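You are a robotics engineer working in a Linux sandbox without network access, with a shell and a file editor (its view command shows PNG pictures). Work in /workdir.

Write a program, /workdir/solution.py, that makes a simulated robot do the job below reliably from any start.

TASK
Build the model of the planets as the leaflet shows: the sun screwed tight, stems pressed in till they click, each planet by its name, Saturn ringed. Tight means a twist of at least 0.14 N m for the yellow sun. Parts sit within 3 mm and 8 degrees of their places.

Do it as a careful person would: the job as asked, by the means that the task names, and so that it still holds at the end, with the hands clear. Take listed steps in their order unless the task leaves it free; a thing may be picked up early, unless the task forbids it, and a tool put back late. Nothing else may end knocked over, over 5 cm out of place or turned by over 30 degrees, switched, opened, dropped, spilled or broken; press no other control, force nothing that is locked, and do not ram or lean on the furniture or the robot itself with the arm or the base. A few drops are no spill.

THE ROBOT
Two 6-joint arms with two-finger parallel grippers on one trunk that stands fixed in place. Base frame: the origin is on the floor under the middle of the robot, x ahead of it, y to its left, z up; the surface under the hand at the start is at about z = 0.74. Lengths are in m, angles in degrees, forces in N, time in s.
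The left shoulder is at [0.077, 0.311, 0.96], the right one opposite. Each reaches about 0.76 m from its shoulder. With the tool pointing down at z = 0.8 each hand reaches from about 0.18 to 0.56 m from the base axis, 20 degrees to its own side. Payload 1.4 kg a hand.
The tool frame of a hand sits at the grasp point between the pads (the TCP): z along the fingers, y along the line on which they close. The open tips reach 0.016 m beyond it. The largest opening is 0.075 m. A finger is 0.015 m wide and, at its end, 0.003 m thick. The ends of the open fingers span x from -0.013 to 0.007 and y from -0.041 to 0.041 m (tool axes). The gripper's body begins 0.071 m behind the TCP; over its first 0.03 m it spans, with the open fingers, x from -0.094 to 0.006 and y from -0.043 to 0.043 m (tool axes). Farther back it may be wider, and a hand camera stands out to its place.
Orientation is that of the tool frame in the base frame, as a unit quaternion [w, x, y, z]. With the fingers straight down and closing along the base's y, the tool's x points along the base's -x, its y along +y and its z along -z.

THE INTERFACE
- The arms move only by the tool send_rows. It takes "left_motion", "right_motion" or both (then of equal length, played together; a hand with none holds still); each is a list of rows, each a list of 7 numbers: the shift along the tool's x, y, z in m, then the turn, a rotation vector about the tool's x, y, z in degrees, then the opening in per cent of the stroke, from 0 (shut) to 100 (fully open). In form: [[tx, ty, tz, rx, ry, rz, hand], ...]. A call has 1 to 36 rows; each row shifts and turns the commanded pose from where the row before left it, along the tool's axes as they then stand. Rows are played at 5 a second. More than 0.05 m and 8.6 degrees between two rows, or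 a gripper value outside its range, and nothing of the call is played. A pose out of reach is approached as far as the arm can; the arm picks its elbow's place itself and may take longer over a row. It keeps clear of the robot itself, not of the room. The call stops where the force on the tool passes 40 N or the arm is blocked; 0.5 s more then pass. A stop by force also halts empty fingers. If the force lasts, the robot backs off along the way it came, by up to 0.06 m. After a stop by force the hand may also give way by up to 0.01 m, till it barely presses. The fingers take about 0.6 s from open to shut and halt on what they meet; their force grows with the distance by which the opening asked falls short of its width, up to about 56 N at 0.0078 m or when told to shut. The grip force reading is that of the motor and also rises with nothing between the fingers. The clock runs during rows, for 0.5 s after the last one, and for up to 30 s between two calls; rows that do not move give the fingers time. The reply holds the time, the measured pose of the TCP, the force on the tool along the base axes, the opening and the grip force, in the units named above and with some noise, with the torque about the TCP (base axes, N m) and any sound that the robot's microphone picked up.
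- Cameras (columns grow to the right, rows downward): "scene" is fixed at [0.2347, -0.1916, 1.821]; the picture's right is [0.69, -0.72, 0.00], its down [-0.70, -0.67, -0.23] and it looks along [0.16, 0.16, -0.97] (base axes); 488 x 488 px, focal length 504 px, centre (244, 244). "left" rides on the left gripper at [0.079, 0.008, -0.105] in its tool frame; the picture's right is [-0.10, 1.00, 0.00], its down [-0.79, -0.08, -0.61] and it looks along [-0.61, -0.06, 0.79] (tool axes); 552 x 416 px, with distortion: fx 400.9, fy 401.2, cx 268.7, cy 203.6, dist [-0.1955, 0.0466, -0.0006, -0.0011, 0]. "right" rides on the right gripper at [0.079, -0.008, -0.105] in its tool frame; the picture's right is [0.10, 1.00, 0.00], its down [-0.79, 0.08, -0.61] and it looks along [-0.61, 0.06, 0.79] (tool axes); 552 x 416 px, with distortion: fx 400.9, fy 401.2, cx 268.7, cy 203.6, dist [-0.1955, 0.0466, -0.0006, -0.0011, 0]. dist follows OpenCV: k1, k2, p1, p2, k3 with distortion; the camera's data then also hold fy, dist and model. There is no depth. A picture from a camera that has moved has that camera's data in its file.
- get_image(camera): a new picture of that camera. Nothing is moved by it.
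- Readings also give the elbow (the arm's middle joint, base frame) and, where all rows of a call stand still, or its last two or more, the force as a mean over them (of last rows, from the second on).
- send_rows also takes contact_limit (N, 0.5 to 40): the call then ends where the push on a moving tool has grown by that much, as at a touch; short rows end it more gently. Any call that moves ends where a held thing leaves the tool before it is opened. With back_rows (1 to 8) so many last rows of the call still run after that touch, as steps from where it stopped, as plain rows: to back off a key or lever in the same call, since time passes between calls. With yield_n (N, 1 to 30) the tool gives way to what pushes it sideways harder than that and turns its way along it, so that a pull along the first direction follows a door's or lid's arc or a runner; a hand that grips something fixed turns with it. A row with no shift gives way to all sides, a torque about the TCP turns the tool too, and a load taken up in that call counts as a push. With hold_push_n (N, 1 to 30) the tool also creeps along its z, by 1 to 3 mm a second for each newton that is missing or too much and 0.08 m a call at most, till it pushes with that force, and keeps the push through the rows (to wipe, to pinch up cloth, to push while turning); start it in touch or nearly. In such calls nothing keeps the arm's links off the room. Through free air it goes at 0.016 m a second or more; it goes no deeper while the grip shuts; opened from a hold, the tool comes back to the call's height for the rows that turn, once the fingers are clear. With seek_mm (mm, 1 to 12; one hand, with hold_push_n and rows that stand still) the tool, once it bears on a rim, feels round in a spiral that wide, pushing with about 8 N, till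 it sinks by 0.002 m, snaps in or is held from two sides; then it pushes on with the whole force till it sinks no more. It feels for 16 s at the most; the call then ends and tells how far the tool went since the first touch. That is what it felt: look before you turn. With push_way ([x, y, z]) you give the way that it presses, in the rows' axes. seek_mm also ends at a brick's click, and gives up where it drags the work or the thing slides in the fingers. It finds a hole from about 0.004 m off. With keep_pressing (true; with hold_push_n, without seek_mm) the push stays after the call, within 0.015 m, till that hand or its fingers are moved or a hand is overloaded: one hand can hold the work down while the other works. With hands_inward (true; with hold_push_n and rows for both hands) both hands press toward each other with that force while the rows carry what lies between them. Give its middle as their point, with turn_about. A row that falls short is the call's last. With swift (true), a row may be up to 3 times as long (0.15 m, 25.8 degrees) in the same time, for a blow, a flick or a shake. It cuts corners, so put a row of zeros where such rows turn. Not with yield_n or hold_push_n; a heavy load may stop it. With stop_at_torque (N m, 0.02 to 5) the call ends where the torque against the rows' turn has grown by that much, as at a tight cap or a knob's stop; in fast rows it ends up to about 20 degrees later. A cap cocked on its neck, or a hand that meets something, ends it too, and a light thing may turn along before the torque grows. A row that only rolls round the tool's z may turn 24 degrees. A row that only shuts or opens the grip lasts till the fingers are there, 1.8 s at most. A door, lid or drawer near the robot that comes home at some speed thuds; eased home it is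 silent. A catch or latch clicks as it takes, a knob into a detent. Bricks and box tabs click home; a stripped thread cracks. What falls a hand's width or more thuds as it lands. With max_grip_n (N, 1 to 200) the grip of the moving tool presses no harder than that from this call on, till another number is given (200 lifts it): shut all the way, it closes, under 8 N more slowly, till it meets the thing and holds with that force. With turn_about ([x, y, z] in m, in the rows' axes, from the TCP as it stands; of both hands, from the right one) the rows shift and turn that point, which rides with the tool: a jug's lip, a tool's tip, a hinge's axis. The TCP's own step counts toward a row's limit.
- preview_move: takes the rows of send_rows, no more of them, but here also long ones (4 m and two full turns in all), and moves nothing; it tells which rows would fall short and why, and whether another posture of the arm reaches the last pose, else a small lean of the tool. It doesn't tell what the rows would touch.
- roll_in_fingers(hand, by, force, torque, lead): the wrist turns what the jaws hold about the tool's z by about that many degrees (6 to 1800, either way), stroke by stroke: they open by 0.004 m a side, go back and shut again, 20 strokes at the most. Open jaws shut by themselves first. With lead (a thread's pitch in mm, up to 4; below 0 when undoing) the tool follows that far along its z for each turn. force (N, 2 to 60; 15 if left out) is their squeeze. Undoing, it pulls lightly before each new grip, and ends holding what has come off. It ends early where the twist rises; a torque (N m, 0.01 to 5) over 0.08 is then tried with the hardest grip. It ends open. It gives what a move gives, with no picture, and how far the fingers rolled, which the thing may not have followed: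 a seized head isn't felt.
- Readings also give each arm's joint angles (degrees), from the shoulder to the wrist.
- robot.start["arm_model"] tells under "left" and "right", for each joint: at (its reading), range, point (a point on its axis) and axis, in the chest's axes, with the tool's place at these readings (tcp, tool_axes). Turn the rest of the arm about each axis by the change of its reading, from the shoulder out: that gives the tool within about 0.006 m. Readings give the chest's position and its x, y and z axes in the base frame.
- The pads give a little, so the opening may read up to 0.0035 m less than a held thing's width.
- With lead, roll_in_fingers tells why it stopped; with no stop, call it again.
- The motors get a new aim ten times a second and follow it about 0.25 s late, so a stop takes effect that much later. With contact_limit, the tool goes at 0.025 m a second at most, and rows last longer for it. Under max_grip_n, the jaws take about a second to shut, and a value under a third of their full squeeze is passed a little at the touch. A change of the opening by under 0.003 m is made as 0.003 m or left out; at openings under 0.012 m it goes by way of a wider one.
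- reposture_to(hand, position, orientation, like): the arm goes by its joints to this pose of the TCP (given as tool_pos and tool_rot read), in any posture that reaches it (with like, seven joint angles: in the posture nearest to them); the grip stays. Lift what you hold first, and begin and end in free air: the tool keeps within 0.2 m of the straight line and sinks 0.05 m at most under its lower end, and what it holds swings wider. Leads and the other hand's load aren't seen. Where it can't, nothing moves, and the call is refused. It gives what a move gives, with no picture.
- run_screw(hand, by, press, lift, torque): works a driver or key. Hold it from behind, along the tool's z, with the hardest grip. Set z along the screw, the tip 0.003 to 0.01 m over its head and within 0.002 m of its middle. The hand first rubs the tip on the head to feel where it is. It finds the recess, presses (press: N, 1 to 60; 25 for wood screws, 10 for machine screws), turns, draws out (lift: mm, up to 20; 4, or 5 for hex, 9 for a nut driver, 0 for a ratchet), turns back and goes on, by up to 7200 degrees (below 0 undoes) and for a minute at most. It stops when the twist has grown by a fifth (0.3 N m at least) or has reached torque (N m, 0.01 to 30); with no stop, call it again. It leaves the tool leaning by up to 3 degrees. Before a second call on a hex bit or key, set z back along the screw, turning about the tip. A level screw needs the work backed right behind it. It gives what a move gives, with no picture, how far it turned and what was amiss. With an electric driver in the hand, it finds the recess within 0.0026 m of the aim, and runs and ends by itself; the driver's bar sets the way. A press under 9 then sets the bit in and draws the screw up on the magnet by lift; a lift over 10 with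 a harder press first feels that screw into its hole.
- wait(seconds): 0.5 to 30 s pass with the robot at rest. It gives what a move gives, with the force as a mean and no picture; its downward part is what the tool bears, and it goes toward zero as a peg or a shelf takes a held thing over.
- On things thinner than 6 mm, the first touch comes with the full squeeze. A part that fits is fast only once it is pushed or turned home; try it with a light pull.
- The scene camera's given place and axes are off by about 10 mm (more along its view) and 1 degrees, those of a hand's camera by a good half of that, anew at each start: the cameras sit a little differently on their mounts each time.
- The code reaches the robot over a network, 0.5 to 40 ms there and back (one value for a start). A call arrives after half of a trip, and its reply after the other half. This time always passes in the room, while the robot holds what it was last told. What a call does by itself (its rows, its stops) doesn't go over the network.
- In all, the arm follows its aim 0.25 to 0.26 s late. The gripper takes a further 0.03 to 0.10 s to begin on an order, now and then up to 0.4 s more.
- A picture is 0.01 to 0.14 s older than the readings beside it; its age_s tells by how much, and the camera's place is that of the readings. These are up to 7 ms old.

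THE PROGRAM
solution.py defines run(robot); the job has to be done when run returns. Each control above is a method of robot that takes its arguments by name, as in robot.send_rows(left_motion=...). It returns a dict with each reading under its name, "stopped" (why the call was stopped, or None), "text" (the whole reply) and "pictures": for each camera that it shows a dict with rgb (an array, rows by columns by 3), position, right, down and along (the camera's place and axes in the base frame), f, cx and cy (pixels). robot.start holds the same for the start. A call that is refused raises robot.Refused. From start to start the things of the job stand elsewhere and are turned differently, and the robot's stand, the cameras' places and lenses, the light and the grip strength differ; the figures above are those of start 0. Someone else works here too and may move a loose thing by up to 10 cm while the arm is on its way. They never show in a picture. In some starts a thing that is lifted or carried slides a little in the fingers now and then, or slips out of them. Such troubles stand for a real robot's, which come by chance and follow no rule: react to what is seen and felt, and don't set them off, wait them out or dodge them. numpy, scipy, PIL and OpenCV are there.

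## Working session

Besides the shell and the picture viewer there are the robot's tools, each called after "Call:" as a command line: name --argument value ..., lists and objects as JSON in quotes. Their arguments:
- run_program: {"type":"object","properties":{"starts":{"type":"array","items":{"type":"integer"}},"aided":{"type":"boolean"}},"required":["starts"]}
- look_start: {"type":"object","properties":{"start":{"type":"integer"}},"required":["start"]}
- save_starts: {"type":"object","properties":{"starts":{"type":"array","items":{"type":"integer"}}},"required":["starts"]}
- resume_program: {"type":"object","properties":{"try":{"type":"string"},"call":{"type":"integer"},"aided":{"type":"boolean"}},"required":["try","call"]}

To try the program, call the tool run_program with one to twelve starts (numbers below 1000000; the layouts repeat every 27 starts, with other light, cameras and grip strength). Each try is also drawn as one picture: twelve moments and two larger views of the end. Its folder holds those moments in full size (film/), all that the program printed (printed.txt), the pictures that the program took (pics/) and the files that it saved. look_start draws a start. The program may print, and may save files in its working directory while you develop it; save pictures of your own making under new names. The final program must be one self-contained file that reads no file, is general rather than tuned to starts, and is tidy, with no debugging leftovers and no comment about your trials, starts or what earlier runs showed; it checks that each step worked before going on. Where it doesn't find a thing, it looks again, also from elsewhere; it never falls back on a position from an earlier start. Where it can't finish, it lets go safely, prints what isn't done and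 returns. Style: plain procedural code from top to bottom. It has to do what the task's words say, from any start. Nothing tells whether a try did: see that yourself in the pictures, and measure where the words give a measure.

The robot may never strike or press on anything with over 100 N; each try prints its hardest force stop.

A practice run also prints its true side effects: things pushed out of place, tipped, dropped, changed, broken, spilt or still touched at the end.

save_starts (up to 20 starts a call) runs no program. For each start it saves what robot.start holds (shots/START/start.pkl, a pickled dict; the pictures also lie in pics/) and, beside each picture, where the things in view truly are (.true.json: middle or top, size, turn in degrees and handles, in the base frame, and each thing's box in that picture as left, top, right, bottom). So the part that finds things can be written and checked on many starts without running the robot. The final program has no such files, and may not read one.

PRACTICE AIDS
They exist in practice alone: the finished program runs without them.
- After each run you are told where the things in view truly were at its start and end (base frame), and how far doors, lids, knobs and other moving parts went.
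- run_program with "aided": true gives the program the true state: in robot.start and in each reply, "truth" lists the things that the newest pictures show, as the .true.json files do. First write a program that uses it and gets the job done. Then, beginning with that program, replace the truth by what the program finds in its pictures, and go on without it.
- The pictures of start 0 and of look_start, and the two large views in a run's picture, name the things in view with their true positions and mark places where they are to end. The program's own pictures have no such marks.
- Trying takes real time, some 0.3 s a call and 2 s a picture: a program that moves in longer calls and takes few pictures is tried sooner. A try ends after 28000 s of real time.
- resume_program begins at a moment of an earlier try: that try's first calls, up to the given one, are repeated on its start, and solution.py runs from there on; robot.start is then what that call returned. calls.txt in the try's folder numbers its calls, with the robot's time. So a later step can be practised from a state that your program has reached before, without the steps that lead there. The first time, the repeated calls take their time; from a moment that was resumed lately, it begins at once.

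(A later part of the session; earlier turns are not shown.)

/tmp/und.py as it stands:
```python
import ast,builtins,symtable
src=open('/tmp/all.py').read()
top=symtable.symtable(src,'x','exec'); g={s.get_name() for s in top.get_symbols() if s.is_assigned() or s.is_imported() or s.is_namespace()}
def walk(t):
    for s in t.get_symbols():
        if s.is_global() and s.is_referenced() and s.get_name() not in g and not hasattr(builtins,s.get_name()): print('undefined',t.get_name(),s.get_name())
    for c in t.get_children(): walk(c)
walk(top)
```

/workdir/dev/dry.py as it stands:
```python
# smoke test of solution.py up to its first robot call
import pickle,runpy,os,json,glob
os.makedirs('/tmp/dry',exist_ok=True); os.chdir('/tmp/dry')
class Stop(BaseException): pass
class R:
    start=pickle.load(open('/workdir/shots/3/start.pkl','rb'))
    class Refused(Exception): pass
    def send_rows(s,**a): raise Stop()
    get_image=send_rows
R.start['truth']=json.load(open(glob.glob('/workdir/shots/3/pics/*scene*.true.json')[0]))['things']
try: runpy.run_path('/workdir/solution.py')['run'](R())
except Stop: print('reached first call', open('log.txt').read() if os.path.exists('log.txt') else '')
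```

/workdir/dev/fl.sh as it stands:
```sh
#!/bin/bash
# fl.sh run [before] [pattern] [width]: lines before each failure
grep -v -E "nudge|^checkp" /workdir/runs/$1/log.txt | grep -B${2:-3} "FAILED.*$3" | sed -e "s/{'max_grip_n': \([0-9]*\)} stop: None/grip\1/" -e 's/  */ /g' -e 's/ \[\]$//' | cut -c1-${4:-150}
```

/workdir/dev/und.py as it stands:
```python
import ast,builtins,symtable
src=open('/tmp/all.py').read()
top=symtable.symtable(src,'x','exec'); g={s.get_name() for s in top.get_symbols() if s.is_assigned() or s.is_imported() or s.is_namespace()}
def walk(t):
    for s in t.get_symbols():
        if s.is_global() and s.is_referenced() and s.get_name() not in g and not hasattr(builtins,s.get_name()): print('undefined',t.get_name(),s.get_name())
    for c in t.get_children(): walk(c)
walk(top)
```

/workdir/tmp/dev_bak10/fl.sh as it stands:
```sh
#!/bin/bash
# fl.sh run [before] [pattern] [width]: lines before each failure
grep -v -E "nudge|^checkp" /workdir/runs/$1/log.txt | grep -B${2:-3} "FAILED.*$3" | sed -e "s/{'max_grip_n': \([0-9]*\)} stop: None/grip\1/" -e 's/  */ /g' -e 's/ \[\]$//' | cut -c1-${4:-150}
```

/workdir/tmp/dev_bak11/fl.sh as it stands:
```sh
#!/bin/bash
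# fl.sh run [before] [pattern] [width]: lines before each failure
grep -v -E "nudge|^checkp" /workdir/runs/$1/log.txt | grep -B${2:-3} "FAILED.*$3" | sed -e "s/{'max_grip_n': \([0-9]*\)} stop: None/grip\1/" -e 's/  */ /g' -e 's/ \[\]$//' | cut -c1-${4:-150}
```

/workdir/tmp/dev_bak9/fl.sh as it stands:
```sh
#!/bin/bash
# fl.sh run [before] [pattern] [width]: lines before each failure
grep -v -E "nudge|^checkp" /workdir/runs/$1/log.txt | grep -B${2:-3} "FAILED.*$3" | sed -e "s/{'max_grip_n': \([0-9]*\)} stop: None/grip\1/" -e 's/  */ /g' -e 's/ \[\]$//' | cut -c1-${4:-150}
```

```bash
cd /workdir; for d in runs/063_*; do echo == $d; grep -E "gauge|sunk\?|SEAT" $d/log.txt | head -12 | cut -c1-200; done
```

```text
== runs/063_start1015
[318 c194] gauge [ 3.2 2.9 -1.2] felt 761.8 False
[354 c218] sunk? True [-0.3 0.2 -4.8] est [441.3 -58.2 822.9] true ('planet board', [0.363, 0.043, 0.77], 0)
[362 c221] SEAT sun [ 0.8 -0.4 -3.8] ('planet board', [0.363, 0.043, 0.77], 0)
[699 c438] sunk? True [-1.2 1. -9.7] est [357.9 -22. 791.9] true ('long gold stem', [0.358, -0.028, 0.791], 2)
[751 c478] sunk? False [-1.8 -0.7 -0.4] est [322.1 19.8 801.1] true ('long gold stem', [0.324, 0.015, 0.8], 0)
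[751 c478] gauge [-1.8 -0.7 -0.4] felt 762.2 True
[767 c499] sunk? True [ 0.1 -0.4 -9.3] est [323.4 22.2 792.9] true ('long gold stem', [0.325, 0.017, 0.791], 2)
[821 c547] sunk? True [-0.9 0.4 -9.3] est [280.1 76.5 792.5] true ('long gold stem', [0.284, 0.073, 0.791], 1)
[874 c592] sunk? True [-0.7 -0.3 -9.6] est [235.8 134.3 792.1] true ('long gold stem', [0.285, 0.073, 0.79], 0)
[921 c635] sunk? True [-0.2 0.4 -9. ] est [439.  10.9 778.1] true ('short silver stem', [0.44, 0.004, 0.776], 0)
[966 c674] sunk? True [ 0.  0.3 -8.2] est [406.9 52.5 779.2] true ('short silver stem', [0.409, 0.046, 0.777], 0)
[1017 c721] sunk? True [-0.2 0.4 -9.2] est [366.1 105.2 777.8] true ('planet board', [0.362, 0.043, 0.77], 0)
== runs/063_start305
[249 c151] gauge [ 4.1 1.4 -0.1] felt 763.0 True
[270 c173] sunk? True [ 0.8 -0.6 -4.4] est [238.2  2.2 824.6] true ('planet board', [0.382, 0.01, 0.77], 0)
[273 c176] SEAT sun [ 0.8 -2. -4. ] ('planet board', [0.382, 0.01, 0.77], 0)
[643 c436] sunk? True [ -0.  -0.1 -10.4] est [314.6 47.3 792.2] true ('long gold stem', [0.326, 0.051, 0.791], 1)
[688 c477] sunk? True [-0.1 0.1 -9.8] est [369.1 48.9 792.6] true ('long gold stem', [0.381, 0.054, 0.791], 0)
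[737 c525] sunk? True [ 1.  -1.1 -10.9] est [441.4 51.9 791.6] true ('long gold stem', [0.45, 0.058, 0.792], 1)
[785 c568] sunk? True [ 0.9 -0.7 -11.2] est [514.9 55.2 791.1] true ('long gold stem', [0.451, 0.057, 0.79], 0)
[830 c608] sunk? True [-0.4 -0.2 -9.7] est [294. -40.3 778. ] true ('short silver stem', [0.307, -0.035, 0.776], 1)
[879 c654] sunk? True [-0.6 0.6 -8.4] est [346.2 -37. 778.9] true ('short silver stem', [0.359, -0.032, 0.776], 1)
[930 c701] sunk? True [-0.1 -0.2 -9.6] est [414.1 -33.4 778.2] true ('planet board', [0.383, 0.009, 0.77], 0)
[1060 c778] sunk? True [-0.1 1.1 -9.5] est [418.6 326.4 774.4] true ('short silver stem', [0.427, 0.33, 0.772], 6)
[1063 c781] SEAT short [ 0.6 2.6 -8.5] ('short silver stem', [0.427, 0.33, 0.772], 4)
== runs/063_start307
[286 c178] gauge [4.5 1.3 0.6] felt 765.3 True
[312 c202] sunk? True [ 0.3 -1.4 -4.1] est [248.7 -47.1 827.2] true ('planet board', [0.361, 0.043, 0.77], 0)
[320 c207] SEAT sun [ 1.5 -1.7 -2.9] ('planet board', [0.361, 0.043, 0.77], 0)
[694 c460] sunk? True [ -0.  0.3 -10.4] est [276.8 40. 793.5] true ('long gold stem', [0.288, 0.04, 0.791], 1)
[741 c500] sunk? True [ 0.2 -0.1 -10.4] est [317.3 77.6 792.7] true ('long gold stem', [0.329, 0.076, 0.791], 1)
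[790 c542] sunk? True [ 0.3 -0. -9.9] est [368.2 125.8 792.8] true ('long gold stem', [0.38, 0.124, 0.791], 1)
[852 c593] sunk? False [-1.1 0.5 -2. ] est [419.9 174.8 799. ] true ('long gold stem', [0.381, 0.123, 0.79], 0)
[852 c593] gauge [-1.1 0.5 -2. ] felt 760.1 True
[870 c616] sunk? True [-0.6 0.2 -8.7] est [422.5 173.8 791.4] true ('long gold stem', [0.381, 0.123, 0.79], 0)
[920 c661] sunk? True [-0.4 0.3 -8.6] est [316.2 -38.2 780.6] true ('short silver stem', [0.328, -0.039, 0.776], 1)
[975 c709] sunk? True [ 0.4 -0.5 -8.7] est [354.5 -4.5 780. ] true ('short silver stem', [0.366, -0.004, 0.777], 1)
[1028 c756] sunk? True [ 0.2 0. -9.3] est [404.6 42.7 778.7] true ('planet board', [0.359, 0.043, 0.77], 0)
== runs/063_start309
[304 c202] gauge [2.4 3.7 0.4] felt 762.0 True
[322 c226] sunk? True [ 0.7 -0.4 -4.4] est [488. 165.6 823.6] true ('planet board', [0.381, 0.107, 0.77], 0)
[325 c229] SEAT sun [ 2.2 -0.3 -3.9] ('planet board', [0.381, 0.107, 0.77], 0)
[663 c455] sunk? True [ 0.9 -0.7 -10.2] est [439.7 92.2 791.5] true ('long gold stem', [0.449, 0.093, 0.791], 2)
[714 c503] sunk? True [ 0.1 -0.4 -8.7] est [390.3 66.3 793.4] true ('long gold stem', [0.4, 0.068, 0.793], 1)
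[758 c543] sunk? True [ 0.3 -0.7 -10.3] est [327.4 35. 791.7] true ('long gold stem', [0.338, 0.036, 0.791], 1)
[820 c597] sunk? False [-1.2 1.6 -1.3] est [263.1  5.5 800.6] true ('long gold stem', [0.338, 0.036, 0.79], 0)
[820 c597] gauge [-1.2 1.6 -1.3] felt 761.7 False
[834 c616] sunk? True [-0.2 0.1 -9.6] est [263.  3.5 792.1] true ('long gold stem', [0.338, 0.036, 0.79], 0)
[882 c660] sunk? True [-0.8 0.2 -8.9] est [419.9 178. 777.9] true ('short silver stem', [0.432, 0.178, 0.776], 1)
[929 c706] sunk? True [-0. -0.1 -9.7] est [375. 156. 777.6] true ('short silver stem', [0.386, 0.155, 0.776], 0)
[982 c751] sunk? False [ 3.4 -1.8 -1.5] est [318. 123.8 785.5] true ('planet board', [0.381, 0.108, 0.77], 0)
== runs/063_start318
[340 c212] gauge [4.5 1.4 0.2] felt 763.5 True
[370 c233] sunk? True [-0.6 -1.4 -4.1] est [ 337.3 -140.5 825.4] true ('planet board', [0.335, 0.004, 0.77], 0)
[377 c236] SEAT sun [-1.1 -3.1 -3.4] ('planet board', [0.335, 0.004, 0.77], 0)
[717 c456] sunk? True [-0.2 -0.2 -8. ] est [294.2 -61.5 795.2] true ('long gold stem', [0.29, -0.052, 0.794], 1)
[765 c501] sunk? True [ 0.4  0.2 -10.5] est [294.6 -5. 792.2] true ('long gold stem', [0.289, 0.003, 0.791], 1)
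[812 c538] sunk? False [ 5.8 -5.4 -1.6] est [299.7 59.9 800.9] true ('long gold stem', [0.293, 0.069, 0.8], 2)
[812 c538] gauge [ 5.8 -5.4 -1.6] felt 762.0 False
[827 c559] sunk? True [ 0.1  0.2 -10. ] est [294.4 64.5 792. ] true ('long gold stem', [0.287, 0.073, 0.791], 2)
[874 c607] sunk? True [ 0.4 -0. -7.9] est [295.3 136.8 794.4] true ('long gold stem', [0.288, 0.073, 0.79], 0)
[922 c657] sunk? True [ 0.3 -0.2 -9. ] est [379.1 -85.9 778.5] true ('short silver stem', [0.375, -0.073, 0.777], 1)
[970 c702] sunk? True [-0.2 0.4 -8.8] est [378.3 -33.6 778.6] true ('short silver stem', [0.374, -0.022, 0.776], 1)
[1015 c745] sunk? True [ 0.7 -0.5 -7.2] est [380.6 32.8 780. ] true ('short silver stem', [0.375, -0.022, 0.775], 0)
== runs/063_start323
[284 c166] gauge [ 3.  3.3 -1. ] felt 762.7 False
[328 c194] sunk? False [ 2.2 -2. -1. ] est [397.5 -5.2 827.7] true ('cream planet', [0.434, -0.088, 0.757], 0)
[363 c218] sunk? True [-0.6 0.5 -4.8] est [396.2 -1.6 823.9] true ('cream planet', [0.434, -0.088, 0.757], 0)
[370 c221] SEAT sun [-0. -0.9 -4.1] ('cream planet', [0.434, -0.088, 0.757], 0)
[728 c457] sunk? False [-1.8 1.1 -1.7] est [320.8 51.3 800.6] true ('long gold stem', [0.322, 0.052, 0.8], 1)
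[728 c457] gauge [-1.8 1.1 -1.7] felt 761.7 False
[744 c478] sunk? True [-0.5 -0.1 -8.1] est [322.4 49.8 793.6] true ('long gold stem', [0.324, 0.051, 0.792], 1)
[798 c522] sunk? True [ 0.3 0.1 -9.9] est [300. 100.7 793.3] true ('long gold stem', [0.302, 0.101, 0.792], 0)
[851 c565] sunk? False [ 4.6 3.6 -2. ] est [274.1 167.4 800.7] true ('long gold stem', [0.277, 0.168, 0.8], 2)
[851 c565] gauge [ 4.6 3.6 -2. ] felt 761.8 True
[866 c586] sunk? True [ 0.2 0.1 -8.9] est [270.6 164.7 792.9] true ('long gold stem', [0.273, 0.165, 0.792], 1)
[922 c634] sunk? True [ 0.3 -0.2 -10.3] est [240.7 231.2 792.2] true ('long gold stem', [0.274, 0.164, 0.79], 0)
```

```bash
cd /workdir; dev/fl.sh 063_start1015 25 | cut -c1-220
```

```text
[1534 c1160] v280 short/placed ok q0.70 s0.79 at[367.7 104.9 760.1] d[-1.3 0.1 2.1] lean0.4 intool[51. 0.1 86.1]
[1538 c1162] v281 Jupiter/held q0.81/0.76/0.77/0.17! s0.77 d[-0. -0. 0.] lean0.0 intool[-3.6 0.1 5.5] gap0.0418
[1538 c1162] v281 short/placed ok q0.70 s0.94 at[367.7 103.8 761.1] d[-0. -0.2 0.2] lean0.1 intool[46.3 -0.2 73.2]
[1540 c1164] v282 Jupiter/held q0.84/0.81/0.79 s0.77 d[-0. -0. 0.] lean0.0 intool[-3.6 0.1 5.5] gap0.0418
[1540 c1164] v282 short/placed ok q0.72 s1.00 at[367.9 104. 761.3] d[ 0. -0.2 0.1] lean0.1 intool[35.8 -0.1 63.4]
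[1542 c1168] v283 Jupiter/held q0.76/0.73/0.77/0.29!/0.15! s0.77 d[-0. -0. 0.] lean0.1 intool[-3.6 0.1 5.6] gap0.0418
[1542 c1168] v283 short/placed ok q0.76 s0.76 at[367.8 104. 761.1] d[-0. -0.3 0. ] lean0.0 intool[32.5 0.1 56.6]
[1544 c1172] v284 Jupiter/held q0.78/0.78/0.79/0.32!/0.22! s0.77 d[-0. -0. 0.] lean0.1 intool[-3.7 0.1 5.6] gap0.0418
[1544 c1172] v284 short/placed ok q0.71 s0.55 at[368. 103.6 761.1] d[-0. -0.3 0.1] lean0.1 intool[29. 0.4 53.2]
[1546 c1173] push4/0 off [-0.2 -0.2 -5.4] lean0.2 F [0.5, 1.2, 1.3] T [-0.02, -0.05, -0.04] lead [-0.3 1.9 0.1 2.5 -0.2 -0.3]
[1547 c1174] push4/0 off [-0.4 -0.1 -8.5] lean0.2 F [0.8, 0.3, 4.3] T [0.01, -0.04, -0.04] lead [-0.3 2. 0.1 2.4 -0.2 -0.3]
[1547 c1175] v285 Jupiter/held q0.76/0.72/0.83/0.30!/0.25! s0.60 d[-0. 0. -0.] lean0.2 intool[-3.7 0.1 5.6] gap0.0418
[1547 c1175] v285 short/placed FAIL q0.55 s0.23 at[368. 103.6 761.1] d[0. 0. 0.] lean0.1 intool[25.1 -0.1 47.1]
[1547 c1175] sunk? True [-0.4 -0.1 -8.5] est [367.6 103.5 811.6] true ('orange planet', [0.37, 0.098, 0.813], 1)
[1547 c1175] IN Jupiter 13
[1552 c1176] push8/0 off [-1.5 -0.1 -9.4] lean0.0 F [0.1, -0.4, 9.6] T [-0.04, 0.0, 0.04] lead [-0.4 3.7 1.2 4.1 -0.3 -0.2]
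[1552 c1177] v286 Jupiter/held q0.69/0.69/0.70/0.32!/0.25! s0.60 d[-0. -0. 0.] lean0.0 intool[-3.7 0.1 5.6] gap0.0418
[1552 c1177] v286 short/placed FAIL q0.58 s0.22 at[365.9 103.3 759.8] d[0. 0. 0.] lean0.0 intool[26. 0.5 47. ]
[1555 c1178] SEAT Jupiter [ 1.9 2.3 -6.4] ('orange planet', [0.371, 0.099, 0.813], 1)
[1556 c1179] r grip200 F [-1.8, -1.4, 0.2] gap 0.0568 tool [363.4 99.3 813.4] tilt35.2 cmd-read [ 2.8 0.6 -4.3]
[1557 c1181] v287 Jupiter/placed ok q0.85 s1.00 at[367.3 105.1 813.2] d[-0.6 -0.1 -0.1] lean0.0 intool[ 8.6 0.5 27.6]
[1557 c1181] shows Jupiter 287 True
[1557 c1181] DONE set_planet_Jupiter 46 s, wall 1679
[1564 c1183] travel r [ 429.4 -246.1 812.6] head8 tilt20 room62
[1564 c1184] v288 Uranus/loose ok q1.00 s1.00 at[ 441.9 -258.5 758.8] d[ -5.1 -14.1 2.6] lean0.0 intool[ 8.5 -13.3 54.1]
[1564 c1184] FAILED the Uranus part is not where it was come_to<take<take<fetch<set_planet
```

```bash
cd /workdir/dev; cat m[1-9]*.py > /tmp/all.py; python3 un.py; python3 und.py; ./build.sh; python3 dry.py | tail -5; cp ../solution.py ../tmp/final_B.py; cp -r /workdir/dev /workdir/tmp/dev_bak12; grep -nE "open\(|pickle|truth|import " ../solution.py; grep -n "print(" ../solution.py; df -h /workdir | tail -1; free -m
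```

```text
unused func run
kwargs send {'max_grip_n'}
kwargs changed {'in_sight', 'quality', 'doubt', 'frame'}
2553 ../solution.py
reached first call 
9:from contextlib import suppress
10:from itertools import chain, product
11:from types import SimpleNamespace
13:import cv2
14:import numpy as np
15:from scipy import ndimage
2500:            print('Setback:', setback)
2552:        print('The hands could not be cleared.')
2553:    print('Not done: ' + ', '.join(undone()) if undone() else 'The model is built.')
/dev/vda        252G   28G   54G  34% /
               total        used        free      shared  buff/cache   available
Mem:            3984         410        2747          13        1114        3574
Swap:              0           0           0
```

Call:
run_program --starts '[1030,1031,1033,1034,1035,1036]'

```text
start 1030: the program ran to its end; ended at 1567 s after 1252 calls; force stops 0; side effects: none; picture: runs/064_start1030/film.png
truly, at the start (base frame, m): planet board middle [0.51, 0.087, 0.77], turned -94.0 degrees; grey planet middle [0.497, -0.269, 0.754], turned -90.0 degrees; cream planet middle [0.432, -0.189, 0.757], turned -90.0 degrees; blue planet middle [0.565, -0.269, 0.757], turned -90.0 degrees; red planet middle [0.497, -0.189, 0.755], turned -90.0 degrees; orange planet middle [0.637, -0.188, 0.766], turned -90.0 degrees; planet ring middle [0.632, 0.41, 0.755], turned -90.0 degrees; beige planet middle [0.637, -0.268, 0.762], turned -90.0 degrees; teal planet middle [0.432, -0.269, 0.76], turned -90.0 degrees; purple planet middle [0.565, -0.189, 0.759], turned -90.0 degrees; short silver stem middle [0.329, 0.355, 0.746], turned 180.0 degrees; long gold stem middle [0.435, 0.4, 0.786], turned -90.0 degrees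; short silver stem middle [0.48, 0.33, 0.771], turned -90.0 degrees; long gold stem middle [0.48, 0.4, 0.786], turned -90.0 degrees; short silver stem middle [0.525, 0.33, 0.771], turned -90.0 degrees; long gold stem middle [0.525, 0.4, 0.786], turned -90.0 degrees
truly, at the end (base frame, m): planet board middle [0.344, 0.067, 0.77], turned -55.0 degrees; grey planet middle [0.266, 0.107, 0.8], turned -23.0 degrees; cream planet middle [0.349, 0.138, 0.833], turned -41.0 degrees; blue planet middle [0.297, 0.065, 0.803], turned -40.0 degrees; red planet middle [0.381, 0.093, 0.831], turned -84.0 degrees; orange planet middle [0.335, 0.011, 0.812], turned -53.0 degrees; planet ring middle [0.422, 0.037, 0.838], turned -179.0 degrees; beige planet middle [0.422, 0.036, 0.838], turned -80.0 degrees; teal planet middle [0.378, -0.05, 0.806], turned -62.0 degrees; purple planet middle [0.463, -0.023, 0.835], turned -98.0 degrees; short silver stem middle [0.378, -0.05, 0.775], turned 30.0 degrees; long gold stem middle [0.349, 0.138, 0.79], turned -143.0 degrees; short silver stem middle [0.267, 0.107, 0.775], turned -160.0 degrees; long gold stem middle [0.381, 0.093, 0.79], turned -136.0 degrees; short silver stem middle [0.297, 0.065, 0.775], turned -160.0 degrees; long gold stem middle [0.422, 0.036, 0.79], turned -139.0 degrees
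The model is built.

start 1031: the program ran to its end; ended at 1556 s after 1217 calls; force stops 0; side effects: none; picture: runs/064_start1031/film.png
truly, at the start (base frame, m): planet board middle [0.518, 0.134, 0.77], turned -116.0 degrees; grey planet middle [0.505, -0.2, 0.754], turned -90.0 degrees; cream planet middle [0.44, -0.12, 0.757], turned -90.0 degrees; blue planet middle [0.573, -0.2, 0.757], turned -90.0 degrees; red planet middle [0.505, -0.12, 0.755], turned -90.0 degrees; orange planet middle [0.645, -0.12, 0.766], turned -90.0 degrees; planet ring middle [0.632, 0.46, 0.755], turned -90.0 degrees; beige planet middle [0.645, -0.2, 0.762], turned -90.0 degrees; teal planet middle [0.44, -0.2, 0.76], turned -90.0 degrees; purple planet middle [0.573, -0.12, 0.759], turned -90.0 degrees; short silver stem middle [0.435, 0.346, 0.751], turned 94.0 degrees; long gold stem middle [0.435, 0.45, 0.786], turned -90.0 degrees; short silver stem middle [0.48, 0.38, 0.771], turned -90.0 degrees; long gold stem middle [0.48, 0.45, 0.786], turned -90.0 degrees; short silver stem middle [0.525, 0.38, 0.771], turned -90.0 degrees; long gold stem middle [0.525, 0.45, 0.786], turned -90.0 degrees
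truly, at the end (base frame, m): planet board middle [0.355, 0.105, 0.77], turned -67.0 degrees; grey planet middle [0.288, 0.162, 0.8], turned -38.0 degrees; cream planet middle [0.375, 0.173, 0.833], turned -59.0 degrees; red planet middle [0.396, 0.122, 0.831], turned -80.0 degrees; orange planet middle [0.334, 0.053, 0.812], turned -53.0 degrees; planet ring middle [0.424, 0.059, 0.838], turned -170.0 degrees; beige planet middle [0.423, 0.058, 0.838], turned -54.0 degrees; teal planet middle [0.362, -0.016, 0.806], turned -59.0 degrees; purple planet middle [0.451, -0.008, 0.835], turned -112.0 degrees; short silver stem middle [0.362, -0.016, 0.775], turned 60.0 degrees; long gold stem middle [0.375, 0.173, 0.79], turned -135.0 degrees; long gold stem middle [0.396, 0.123, 0.79], turned -139.0 degrees; long gold stem middle [0.423, 0.058, 0.79], turned -141.0 degrees; short silver stem middle [0.333, 0.053, 0.775], turned -145.0 degrees; long gold stem middle [0.451, -0.008, 0.79], turned -144.0 degrees; yellow sun middle [0.304, 0.227, 0.817], turned -116.0 degrees
The model is built.

start 1033: the program ran to its end; ended at 1625 s after 1273 calls; force stops 0; side effects: none; picture: runs/064_start1033/film.png
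truly, at the start (base frame, m): planet board middle [0.493, 0.069, 0.77], turned -89.0 degrees; cream planet middle [0.44, -0.17, 0.757], turned -90.0 degrees; blue planet middle [0.573, -0.25, 0.757], turned -90.0 degrees; red planet middle [0.505, -0.17, 0.755], turned -90.0 degrees; orange planet middle [0.645, -0.17, 0.766], turned -90.0 degrees; planet ring middle [0.632, 0.41, 0.755], turned -90.0 degrees; beige planet middle [0.645, -0.25, 0.762], turned -90.0 degrees; teal planet middle [0.44, -0.25, 0.76], turned -90.0 degrees; purple planet middle [0.573, -0.17, 0.759], turned -90.0 degrees; short silver stem middle [0.283, 0.321, 0.746], turned -36.0 degrees; long gold stem middle [0.435, 0.4, 0.786], turned -90.0 degrees; short silver stem middle [0.48, 0.33, 0.771], turned -90.0 degrees; long gold stem middle [0.48, 0.4, 0.786], turned -90.0 degrees; short silver stem middle [0.525, 0.33, 0.771], turned -90.0 degrees; long gold stem middle [0.525, 0.4, 0.786], turned -90.0 degrees; short silver stem middle [0.57, 0.33, 0.771], turned -90.0 degrees
truly, at the end (base frame, m): planet board middle [0.37, 0.092, 0.77], turned -60.0 degrees; grey planet middle [0.297, 0.14, 0.8], turned -34.0 degrees; cream planet middle [0.382, 0.162, 0.833], turned -43.0 degrees; blue planet middle [0.322, 0.095, 0.803], turned -28.0 degrees; red planet middle [0.409, 0.114, 0.831], turned -55.0 degrees; orange planet middle [0.355, 0.038, 0.812], turned -52.0 degrees; planet ring middle [0.443, 0.053, 0.838], turned -155.0 degrees; beige planet middle [0.443, 0.054, 0.838], turned -90.0 degrees; teal planet middle [0.392, -0.028, 0.806], turned -59.0 degrees; purple planet middle [0.479, -0.009, 0.835], turned -109.0 degrees; short silver stem middle [0.392, -0.027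, 0.775], turned 130.0 degrees; long gold stem middle [0.382, 0.162, 0.79], turned -119.0 degrees; short silver stem middle [0.297, 0.14, 0.775], turned -143.0 degrees; long gold stem middle [0.409, 0.115, 0.79], turned -133.0 degrees; long gold stem middle [0.444, 0.054, 0.79], turned -136.0 degrees; long gold stem middle [0.479, -0.009, 0.79], turned -139.0 degrees
The model is built.

start 1034: the program ran to its end; ended at 1668 s after 1276 calls; force stops 0; side effects: none; picture: runs/064_start1034/film.png
truly, at the start (base frame, m): planet board middle [0.462, 0.083, 0.77], turned -21.0 degrees; grey planet middle [0.505, -0.25, 0.754], turned -90.0 degrees; cream planet middle [0.44, -0.17, 0.757], turned -90.0 degrees; blue planet middle [0.573, -0.25, 0.757], turned -90.0 degrees; red planet middle [0.505, -0.17, 0.755], turned -90.0 degrees; orange planet middle [0.645, -0.17, 0.766], turned -90.0 degrees; planet ring middle [0.632, 0.41, 0.755], turned -90.0 degrees; beige planet middle [0.645, -0.25, 0.762], turned -90.0 degrees; teal planet middle [0.44, -0.25, 0.76], turned -90.0 degrees; purple planet middle [0.573, -0.17, 0.759], turned -90.0 degrees; short silver stem middle [0.408, 0.268, 0.746], turned -65.0 degrees; long gold stem middle [0.435, 0.4, 0.786], turned -90.0 degrees; short silver stem middle [0.48, 0.33, 0.771], turned -90.0 degrees; long gold stem middle [0.48, 0.4, 0.786], turned -90.0 degrees; short silver stem middle [0.525, 0.33, 0.771], turned -90.0 degrees; long gold stem middle [0.525, 0.4, 0.786], turned -90.0 degrees
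truly, at the end (base frame, m): planet board middle [0.382, 0.011, 0.77], turned 4.0 degrees; grey planet middle [0.307, -0.035, 0.8], turned -48.0 degrees; cream planet middle [0.324, 0.051, 0.833], turned -54.0 degrees; blue planet middle [0.359, -0.031, 0.803], turned -92.0 degrees; red planet middle [0.379, 0.055, 0.831], turned -54.0 degrees; orange planet middle [0.425, -0.027, 0.812], turned -64.0 degrees; planet ring middle [0.448, 0.059, 0.838], turned -153.0 degrees; beige planet middle [0.448, 0.061, 0.838], turned -52.0 degrees; teal planet middle [0.5, -0.021, 0.806], turned -66.0 degrees; purple planet middle [0.52, 0.066, 0.835], turned -84.0 degrees; short silver stem middle [0.5, -0.021, 0.775], turned -7.0 degrees; long gold stem middle [0.324, 0.052, 0.79], turned -149.0 degrees; short silver stem middle [0.307, -0.035, 0.775], turned -149.0 degrees; long gold stem middle [0.379, 0.056, 0.79], turned -141.0 degrees; short silver stem middle [0.359, -0.031, 0.775], turned -144.0 degrees; long gold stem middle [0.449, 0.061, 0.79], turned -135.0 degrees
Setback: the loose stem is not where it was
The model is built.

start 1035: the program ran to its end; ended at 1564 s after 1197 calls; force stops 0; side effects: none; picture: runs/064_start1035/film.png
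truly, at the start (base frame, m): planet board middle [0.485, 0.111, 0.77], turned -150.0 degrees; grey planet middle [0.503, -0.261, 0.754], turned -89.0 degrees; cream planet middle [0.437, -0.181, 0.757], turned -89.0 degrees; blue planet middle [0.571, -0.26, 0.757], turned -89.0 degrees; red planet middle [0.502, -0.181, 0.755], turned -89.0 degrees; orange planet middle [0.642, -0.179, 0.766], turned -89.0 degrees; planet ring middle [0.632, 0.41, 0.755], turned -90.0 degrees; beige planet middle [0.643, -0.259, 0.762], turned -89.0 degrees; teal planet middle [0.438, -0.261, 0.76], turned -89.0 degrees; purple planet middle [0.57, -0.18, 0.759], turned -89.0 degrees; short silver stem middle [0.239, 0.317, 0.746], turned -136.0 degrees; long gold stem middle [0.435, 0.4, 0.786], turned -90.0 degrees; short silver stem middle [0.48, 0.33, 0.771], turned -90.0 degrees; long gold stem middle [0.48, 0.4, 0.786], turned -90.0 degrees; short silver stem middle [0.525, 0.33, 0.771], turned -90.0 degrees; long gold stem middle [0.525, 0.4, 0.786], turned -90.0 degrees
truly, at the end (base frame, m): planet board middle [0.403, 0.058, 0.77], turned -139.0 degrees; grey planet middle [0.436, 0.14, 0.8], turned -49.0 degrees; cream planet middle [0.474, 0.061, 0.833], turned -63.0 degrees; blue planet middle [0.396, 0.106, 0.803], turned -44.0 degrees; red planet middle [0.432, 0.024, 0.831], turned -123.0 degrees; orange planet middle [0.347, 0.062, 0.812], turned -48.0 degrees; planet ring middle [0.378, -0.021, 0.838], turned -172.0 degrees; beige planet middle [0.379, -0.021, 0.838], turned -26.0 degrees; teal planet middle [0.29, 0.013, 0.806], turned -42.0 degrees; purple planet middle [0.325, -0.069, 0.835], turned -121.0 degrees; long gold stem middle [0.474, 0.06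, 0.79], turned -136.0 degrees; long gold stem middle [0.432, 0.024, 0.79], turned -143.0 degrees; long gold stem middle [0.379, -0.022, 0.79], turned -150.0 degrees; long gold stem middle [0.325, -0.069, 0.79], turned -159.0 degrees; yellow sun middle [0.503, 0.145, 0.817], turned -114.0 degrees; teal t-shirt middle [0.492, 0.638, 0.784], its own corners (two of the hem, then the upper outer ends) [[0.398, 0.63, 0.743], [0.502, 0.656, 0.742], [0.411, 0.509, 0.752], [0.423, 0.697, 0.741]], the middle of its top edge [0.602, 0.606, 0.745], 12% lying open
The model is built.

start 1036: the program ran to its end; ended at 1667 s after 1284 calls; force stops 0; side effects: none; picture: runs/064_start1036/film.png
truly, at the start (base frame, m): planet board middle [0.443, 0.191, 0.77], turned 21.0 degrees; grey planet middle [0.499, -0.155, 0.754], turned -90.0 degrees; cream planet middle [0.435, -0.075, 0.757], turned -90.0 degrees; blue planet middle [0.567, -0.156, 0.757], turned -90.0 degrees; red planet middle [0.5, -0.075, 0.755], turned -90.0 degrees; orange planet middle [0.64, -0.076, 0.766], turned -90.0 degrees; planet ring middle [0.633, 0.501, 0.755], turned -89.0 degrees; beige planet middle [0.639, -0.156, 0.762], turned -90.0 degrees; teal planet middle [0.434, -0.155, 0.76], turned -90.0 degrees; purple planet middle [0.568, -0.076, 0.759], turned -90.0 degrees; short silver stem middle [0.288, 0.414, 0.746], turned 173.0 degrees; long gold stem middle [0.436, 0.489, 0.786], turned -89.0 degrees; short silver stem middle [0.482, 0.419, 0.771], turned -89.0 degrees; long gold stem middle [0.481, 0.489, 0.786], turned -89.0 degrees; short silver stem middle [0.527, 0.42, 0.771], turned -89.0 degrees; long gold stem middle [0.526, 0.49, 0.786], turned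 -89.0 degrees
truly, at the end (base frame, m): planet board middle [0.366, 0.046, 0.77], turned 45.0 degrees; grey planet middle [0.339, -0.038, 0.8], turned -64.0 degrees; cream planet middle [0.295, 0.039, 0.833], turned -66.0 degrees; blue planet middle [0.376, -0.001, 0.803], turned -61.0 degrees; red planet middle [0.334, 0.078, 0.831], turned -103.0 degrees; orange planet middle [0.423, 0.046, 0.812], turned -56.0 degrees; planet ring middle [0.382, 0.128, 0.838], turned -157.0 degrees; beige planet middle [0.383, 0.128, 0.838], turned -79.0 degrees; teal planet middle [0.476, 0.099, 0.806], turned -67.0 degrees; purple planet middle [0.434, 0.179, 0.835], turned -60.0 degrees; short silver stem middle [0.476, 0.099, 0.775], turned -147.0 degrees; long gold stem middle [0.295, 0.039, 0.79], turned -169.0 degrees; short silver stem middle [0.34, -0.037, 0.775], turned 173.0 degrees; long gold stem middle [0.334, 0.078, 0.79], turned -156.0 degrees; short silver stem middle [0.376, 0.0, 0.775], turned -149.0 degrees; long gold stem middle [0.384, 0.128, 0.79], turned -141.0 degrees
The model is built.
```

View /workdir/runs/064_start1031/film.png

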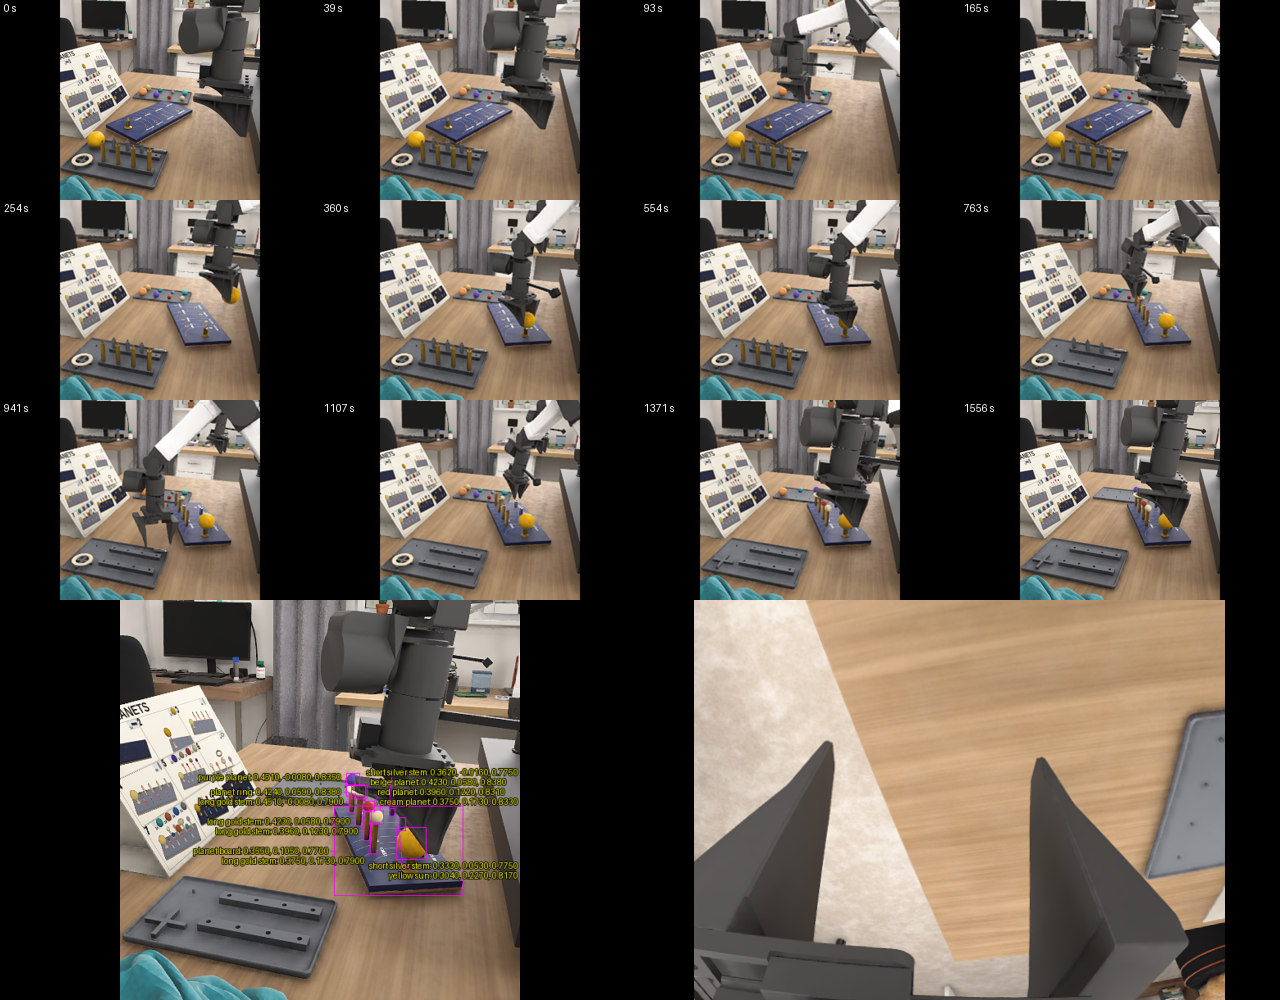

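```bash
cd /workdir; ls runs/064_start1031 runs/064_start1031/film; tail -5 runs/064_start1031/calls.txt; python3 -c "
from PIL import Image
import glob
for f in sorted(glob.glob('runs/064_start1031/film/*')): print(f, Image.open(f).size)"
```

```text
runs/064_start1031:
calls.txt
film
film.png
pics
printed.txt
solution.py

runs/064_start1031/film:
00_0s.png
01_39s.png
02_93s.png
03_165s.png
04_254s.png
05_360s.png
06_554s.png
07_763s.png
08_941s.png
09_1107s.png
10_1371s.png
11_1556s.png
1213 1546.7 s send_rows
1214 1547.6 s send_rows
1215 1548.3 s send_rows
1216 1555.6 s send_rows
1217 1556.3 s send_rows
runs/064_start1031/film/00_0s.png (640, 400)
runs/064_start1031/film/01_39s.png (640, 400)
runs/064_start1031/film/02_93s.png (640, 400)
runs/064_start1031/film/03_165s.png (640, 400)
runs/064_start1031/film/04_254s.png (640, 400)
runs/064_start1031/film/05_360s.png (640, 400)
runs/064_start1031/film/06_554s.png (640, 400)
runs/064_start1031/film/07_763s.png (640, 400)
runs/064_start1031/film/08_941s.png (640, 400)
runs/064_start1031/film/09_1107s.png (640, 400)
runs/064_start1031/film/10_1371s.png (640, 400)
runs/064_start1031/film/11_1556s.png (640, 400)
```

```bash
cd /workdir; cat dev/pm.py; ls runs/064_start1031/pics | tail -8; cat dev/m8_begin.py
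```

```text
# pm.py run first last [cols] [zoom] [x0 y0 x1 y1]: montage of a run's own pictures by call number
import sys,glob,cv2,numpy as np,os
run,a,b=sys.argv[1],int(sys.argv[2]),int(sys.argv[3]); cols=int(sys.argv[4]) if len(sys.argv)>4 else 6; z=float(sys.argv[5]) if len(sys.argv)>5 else .55
fs=sorted((int(os.path.basename(f).split('_')[0]),f) for f in glob.glob(f'/workdir/runs/{run}/pics/*.png'))
ims=[]
for n,f in fs:
    if a<=n<=b and 'scene' not in f:
        im=cv2.imread(f)[::-1,::-1]
        if len(sys.argv)>6: x0,y0,x1,y1=map(int,sys.argv[6:10]); im=im[y0:y1,x0:x1]
        im=cv2.resize(im,None,fx=z,fy=z,interpolation=cv2.INTER_AREA if z<1 else cv2.INTER_CUBIC); cv2.putText(im,str(n),(3,16),0,.6,(0,0,255),2); ims.append(im)
while len(ims)%cols: ims.append(ims[0]*0)
cv2.imwrite('/workdir/tmp/a.png',np.vstack([np.hstack(ims[i:i+cols]) for i in range(0,len(ims),cols)])); print(len(ims))
988_right.json
988_right.png
990_right.json
990_right.png
994_right.json
994_right.png
998_right.json
998_right.png
# -------------------------------------------------------------------- the job

FIRST_LOOK = (0.46, 0.07)  # The search for the board begins ahead of the robot.
PATIENCE = 6000  # Seconds after which no further step is begun.


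def begin(robot):
    S.robot, S.reply, S.heard, S.felt_height = robot, robot.start, '', None
    S.command = {hand: reading(hand) for hand in HANDS}
    S.opening = {hand: STROKE for hand in HANDS}
    S.held = {hand: None for hand in HANDS}
    S.errors = {hand: np.zeros(len(ERROR_SPREAD)) for hand in HANDS}
    S.mount, S.cast = {}, {}
    for hand in HANDS:
        picture = robot.start['pictures'][hand]
        u, _, v = np.linalg.svd(np.array([picture['right'], picture['down'], picture['along']]).T)
        S.mount[hand] = inverse(reading(hand)) @ pose(u @ v, picture['position'])
    S.views, S.sightings, S.fingertips, S.epoch = [], [], {}, 0
    S.board, S.board_seen_from, S.tray = flat_pose(*FIRST_LOOK, 0), None, None
    S.placed = {'post': pin(new_part('post', np.eye(4)), POST)}
    S.parts, S.last_seen, S.wanted, S.setbacks, S.hand = [], {}, None, 0, 'left'


def survey_with(hand):
    """Views of the board and of this hand's half of the table. The first time, they calibrate the hand."""
    use(hand)
    S.opening[hand] = STROKE
    if hand in S.fingertips:
        S.views.append(find_board(hand))
    else:
        calibrate(hand)
    views = list(survey(hand))
    S.views += views
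    if hand not in S.fingertips:
        S.fingertips[hand] = views[0], fingertip_pixels([view for view in S.views if view.hand == hand])
        fit_errors()
    return views


def take_stock():
    """Find the board and the parts that are not built in, and map the table."""
    for part in [part for part in S.parts if part.state != 'placed']:
        forget(part)
    S.bare, S.low, S.seen = np.zeros((3, *GRID.shape[:2]), bool)
    right, left = survey_with('right'), survey_with('left')
    S.parts = [pin(S.placed['post'], POST)] + [part for part in S.parts if part.kind != 'post']
    close, kinds = find_tray(left), ['sun', 'ring', *ROWS, *HOLES]
    for kind in kinds:
        for _ in range(still_needed(kind)):
            if kind in HOLES:
                adopt(right, kind)
            elif kind in ROWS or not adopt(close, kind):
                adopt(close + left, kind)
    for view in S.views + close:
        chart(view)
    S.views.clear()
    for kind in kinds:
        with suppress(Failed):
            for _ in range(still_needed(kind)):
                search(kind)


def set_aside(hand):
    """Put what the hand holds where it can be taken again: a stem in its rack or on the table,
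    anything else back where it was."""
    part = S.held[hand]
    if part.kind not in STEM_BODY:
        return release_at(hand, tool_over(hand, part.taken_at, heading_of(part.taken_with)), [0.01, 0])
    if lean_of(part.frame) < 20 and not slanted(part):
        try:
            tool = tool_now(hand)
            return put_in_rack(hand, empty_rack_hole(hand, part.kind, tilt_of(tool), (tool - part.frame)[2, 3]))
        except Failed:
            rise(hand, 0.04)
    put_down(hand, [0, 90, -90])


def free_hands():
    """Lift the hands clear, and empty them."""
    for hand in HANDS:
        relax(hand)
        if S.held[hand] is not None and gap_now(hand) < 0.003:
            forget(let_go(hand))
        if S.held[hand] is None:
            grip(hand, max(S.opening[hand], gap_now(hand) + 0.012))
        rise(hand, 0.04 * (tool_now(hand)[2, 3] < 0.88))
        if S.held[hand] is not None:
            set_aside(hand)


def out_of_time():
    return S.reply['t'] > PATIENCE


def persist(step, *arguments):
    """Do a step. After a setback look anew, in turn for its part and at everything, and try again."""
    for attempt in range(8):
        try:
            if attempt:
                free_hands()
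                if S.wanted is not None and S.wanted.state == 'loose':
                    forget(S.wanted)
                if attempt % 2 == 0 and step is not take_stock:
                    take_stock()
                    bring_board_near()
            step(*arguments)
            return True
        except (Failed, S.robot.Refused, ValueError) as setback:
            S.setbacks += 1
            print('Setback:', setback)
            if attempt and out_of_time():
                break
    return False


def leaflet():
    """The leaflet's steps in their order: what each one places, on what, and how."""
    yield 'sun', 'post', screw_sun
    for kind, names in ROWS.items():
        for name in names:
            yield name + ' stem', 'post', set_stem, name, kind
    for name in ROWS['long']:
        yield name, name + ' stem', set_planet, name
    yield 'ring', 'Saturn', set_ring
    for name in ROWS['short']:
        yield name, name + ' stem', set_planet, name


def inspect():
    """Look the model over once more; parts that are not in their places are forgotten."""
    hand = 'right'
    use(hand)
    S.opening[hand] = STROKE
    views = list(views_of(hand, S.board[:3, 3], [(0, 15, 0.3), (45, 15, 0.28), (-45, 15, 0.28)]))
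    for name in ('ring', *HOLES):
        if name in S.placed:
            confirm(hand, name, views)


def undone():
    return [name for name, *_ in leaflet() if name not in S.placed]


def leave_table():
    free_hands()
    for hand in HANDS:
        park(hand)


def run(robot):
    begin(robot)
    if persist(take_stock):
        persist(bring_board_near)
        for _ in range(2):
            for name, base, *step in leaflet():
                if name not in S.placed and base in S.placed and not out_of_time() and not persist(*step):
                    persist(free_hands)
            persist(inspect)
            if not undone():
                break
    if not persist(leave_table):
        print('The hands could not be cleared.')
    print('Not done: ' + ', '.join(undone()) if undone() else 'The model is built.')
```

```bash
cd /workdir; cat dev/m7_build.py
```

```text
# ------------------------------------------------------------------- building

def on_board(part):
    return floor_at(middle_of(part)) == BOARD_TOP


def next_part(kind):
    """The part of this kind that is to be built in next: first one that is in the way, last one that lies loose."""
    if still_needed(kind) > 0:
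        with suppress(Failed):
            search(kind)
    parts = [part for part in S.parts if part.kind == kind and part.state in ('racked', 'loose')]
    if not parts:
        raise Failed(f'the {kind} part was not found')
    S.wanted = min(parts, key=lambda part: (not on_board(part), part.state == 'loose'))
    return S.wanted


def fetch(kind, target, seat_height):
    """Take a part of this kind and carry it to a place over its seat on `target`; returns the hand."""
    part = next_part(kind)
    if kind in STEM_BODY and part.state == 'loose' and on_board(part):
        use('left')
        lay_out('left', part)
        part = next_part(kind)
    if kind in STEM_BODY and part.state == 'loose':
        stand_up(part)
        part = next_part(kind)
    hand, tool = plan_transfer(part, target.frame[:3, 3] + seat_height * UP, target)
    use(hand)
    take(hand, part, tool, gaps_for(part), 20 if kind == 'ring' else 200)
    watch(hand)
    bring(hand, target, seat_height)
    return hand


def shows(view, part):
    """Whether this view, which tells distances less well than directions, shows the part in its place."""
    doubt = 0.0015 if see_board(view) else 0.0035
    probe = new_part(part.kind, part.frame, 0.03, doubt, 'placed')
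    if not track(view, probe):
        return False
    off, ray = (probe.frame - part.frame)[:3, 3], unit((part.frame - view.camera)[:3, 3])
    return norm(off - 0.65 * (off @ ray) * ray) < 2 * doubt and lean_of(probe.frame) < 7


def confirm(hand, name, views=()):
    """Check in these views, or else in new ones, that this part is in its place; forget it if it isn't."""
    part = S.placed[name]
    close = close_views(hand, middle_of(part), radial(hand, middle_of(part)) + np.array([0, 50, -50, 95, -95]))
    wide = views_of(hand, (middle_of(part) + S.board[:3, 3]) / 2, [(0, 10, 0.28), (60, 10, 0.28), (-60, 10, 0.28)])
    if not any(shows(view, part) for view in chain(views, close, wide)):
        forget(S.placed.pop(name))
        raise Failed(f'{name} is not in its place')


def leave(hand, name, spot):
    """Let go of the held part at this spot of the board, lift the hand and check that the part stays."""
    S.placed[name] = pin(let_go(hand), spot)
    rise(hand, 0.035)
    confirm(hand, name, [look(hand)])


def set_stem(name, kind):
    target = pin(new_part('hole', np.eye(4)), hole_of(name))
    hand = fetch(kind, target, 0)
    insert(hand, target, 0, 0.0065)
    if not press_home(hand):
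        raise Failed(f'the stem for {name} did not click')
    leave(hand, name + ' stem', hole_of(name))


def set_planet(name):
    stem = S.placed[name + ' stem']
    hand = fetch(name, stem, spot_of(name)[2])
    insert(hand, stem, stem.shape.top, 0.0055)
    seat_part(hand, stem, stem.shape.top, 0.0065, [(8, 0), (8, 2), (12, 0), (16, 0)])
    leave(hand, name, spot_of(name))


def set_ring():
    saturn = S.placed['Saturn']
    hand = fetch('ring', saturn, 0.002)
    hover(hand, saturn, 0.008)
    steer(hand, saturn, 0.006)
    seat_part(hand, saturn, 0, -0.0015, [(2.5, 0), (3, 1.5), (4, 2)])
    leave(hand, 'ring', spot_of('ring'))


def set_sun():
    post = S.placed['post']
    hand = fetch('sun', post, SUN_LOOSE)
    insert(hand, post, post.shape.top, REST_DEPTH + 0.002)
    seat_part(hand, post, post.shape.top, REST_DEPTH + 0.003, [(5, 0), (5, 2)])
    leave(hand, 'loose sun', spot_of('sun'))


# ----------------------------------------------------------- screwing the sun

def round_sun(hand, sun, roll):
    """The pose of the upright hand round the sun."""
    centre = sun.frame[:3, 3]
    return tool_pose(centre, radial(hand, centre) + roll, 0, (PAD_MIDDLE, 0, 0.004))


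def free_rolls(hand, sun):
    """The rolls of the longest clockwise stroke that this hand can make round the sun."""
    rolls = np.arange(105, -106, -15)
    tools = [round_sun(hand, sun, roll) for roll in rolls]
    strokes, count = ndimage.label([reachable(hand, tool, 6) and not near_trunk(tool) for tool in tools])
    return max((rolls[strokes == stroke] for stroke in range(1, count + 1)), key=len, default=[])


def roll_round(hand, sun, first, last, rest=0):
    """Roll the hand about the sun's axis; returns the torque against a clockwise turn."""
    rolls = np.linspace(first, last, 2 + int(abs(last - first) / 6.5))
    reads = [read_pose(hand, round_sun(hand, sun, roll)) for roll in rolls]
    if not follow_on(hand, reads, rest) or np.degrees(norm(rotvec(inverse(reads[-1]) @ reading(hand)))) > 20:
        raise Failed('the hand was stopped at the sun')
    return S.reply[hand + '_ft_torque'][2]


def measure_sun(hand, sun):
    """Bring the sun's height on its post up to date from a new view."""
    view = look(hand)
    probe = new_part('sun', sun.frame, 0.01, 0.003, 'placed')
    before = sun.frame[:3, 3]
    if see_board(view) and track(view, probe):
        height = place(inverse(S.board), probe.frame[:3, 3])[2]
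        pin(sun, POST + np.clip(height, SUN_TIGHT, SUN_LOOSE) * UP)
    if norm(sun.frame[:3, 3] - before) > 0.015:
        raise Failed('the sun is not where it was')


def take_sun(hand, sun, first, last, force):
    """Roll the open hand back from `first` to `last` and shut it on the sun, pressing a little."""
    roll_round(hand, sun, first, last, 1)
    measure_sun(hand, sun)
    settle(hand, round_sun(hand, sun, last), 0.0012)
    grip(hand, 0, force)
    if abs(gap_now(hand) - 2 * sun.shape.radius) > 0.005:
        raise Failed('the sun was missed')
    nudge(hand, -0.002 * UP)


def release_sun(hand):
    relax(hand)
    grip(hand, 0.072)


def turn_sun(hand, sun, first, last, step, limit):
    """Turn the held sun step by step till the torque passes the limit. Returns the last roll and the torques."""
    roll, torques = first, []
    while abs(last - roll) > 0.5 and max(torques, default=0) < limit:
        start, roll = roll, roll + np.clip(last - roll, -step, step)
        torques.append(roll_round(hand, sun, start, roll, 2 * (step < 5)))
    release_sun(hand)
    return roll, torques


def screw_sun():
    """Run the sun down in a grip that slips at its seat, then tighten it to twice the torque asked."""
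    fresh = 'loose sun' not in S.placed
    if fresh:
        set_sun()
    sun = S.placed['loose sun']
    hand = max(HANDS, key=lambda hand: min(joint_room(hand, round_sun(hand, sun, roll)) for roll in (-60, 0, 60)))
    rolls = free_rolls(hand, sun)
    if len(rolls) < 5:
        raise Failed('the sun lies out of reach')
    first, last = rolls[0], rolls[-1]
    use(hand)
    if not fresh:
        confirm(hand, 'loose sun')
    come_to(hand, sun, round_sun(hand, sun, first), 0.072, 0.05)
    pin(sun, sun.spot)
    roll, running = first, [0.07] * 3
    for _ in range(4800 // (first - last)):
        take_sun(hand, sun, roll, first, 8)
        free = np.median(running)
        roll, torques = turn_sun(hand, sun, first, last, 30, free + 0.12)
        running += torques
        if torques[-1] < free + 0.12:
            continue
        start = max(roll, last + 55)
        take_sun(hand, sun, roll, start, 25)
        if sun.spot[2] > SUN_TIGHT + 0.003:
            roll = turn_sun(hand, sun, start, first, first - last, np.inf)[0]
            continue
        roll, torques = turn_sun(hand, sun, start, start - 45, 1.2, free + 0.28)
        if torques[-1] >= free + 0.28:
            rise(hand, 0.05)
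            S.placed['sun'] = pin(S.placed.pop('loose sun'), POST + SUN_TIGHT * UP)
            return
    raise Failed('the sun did not come tight')
```

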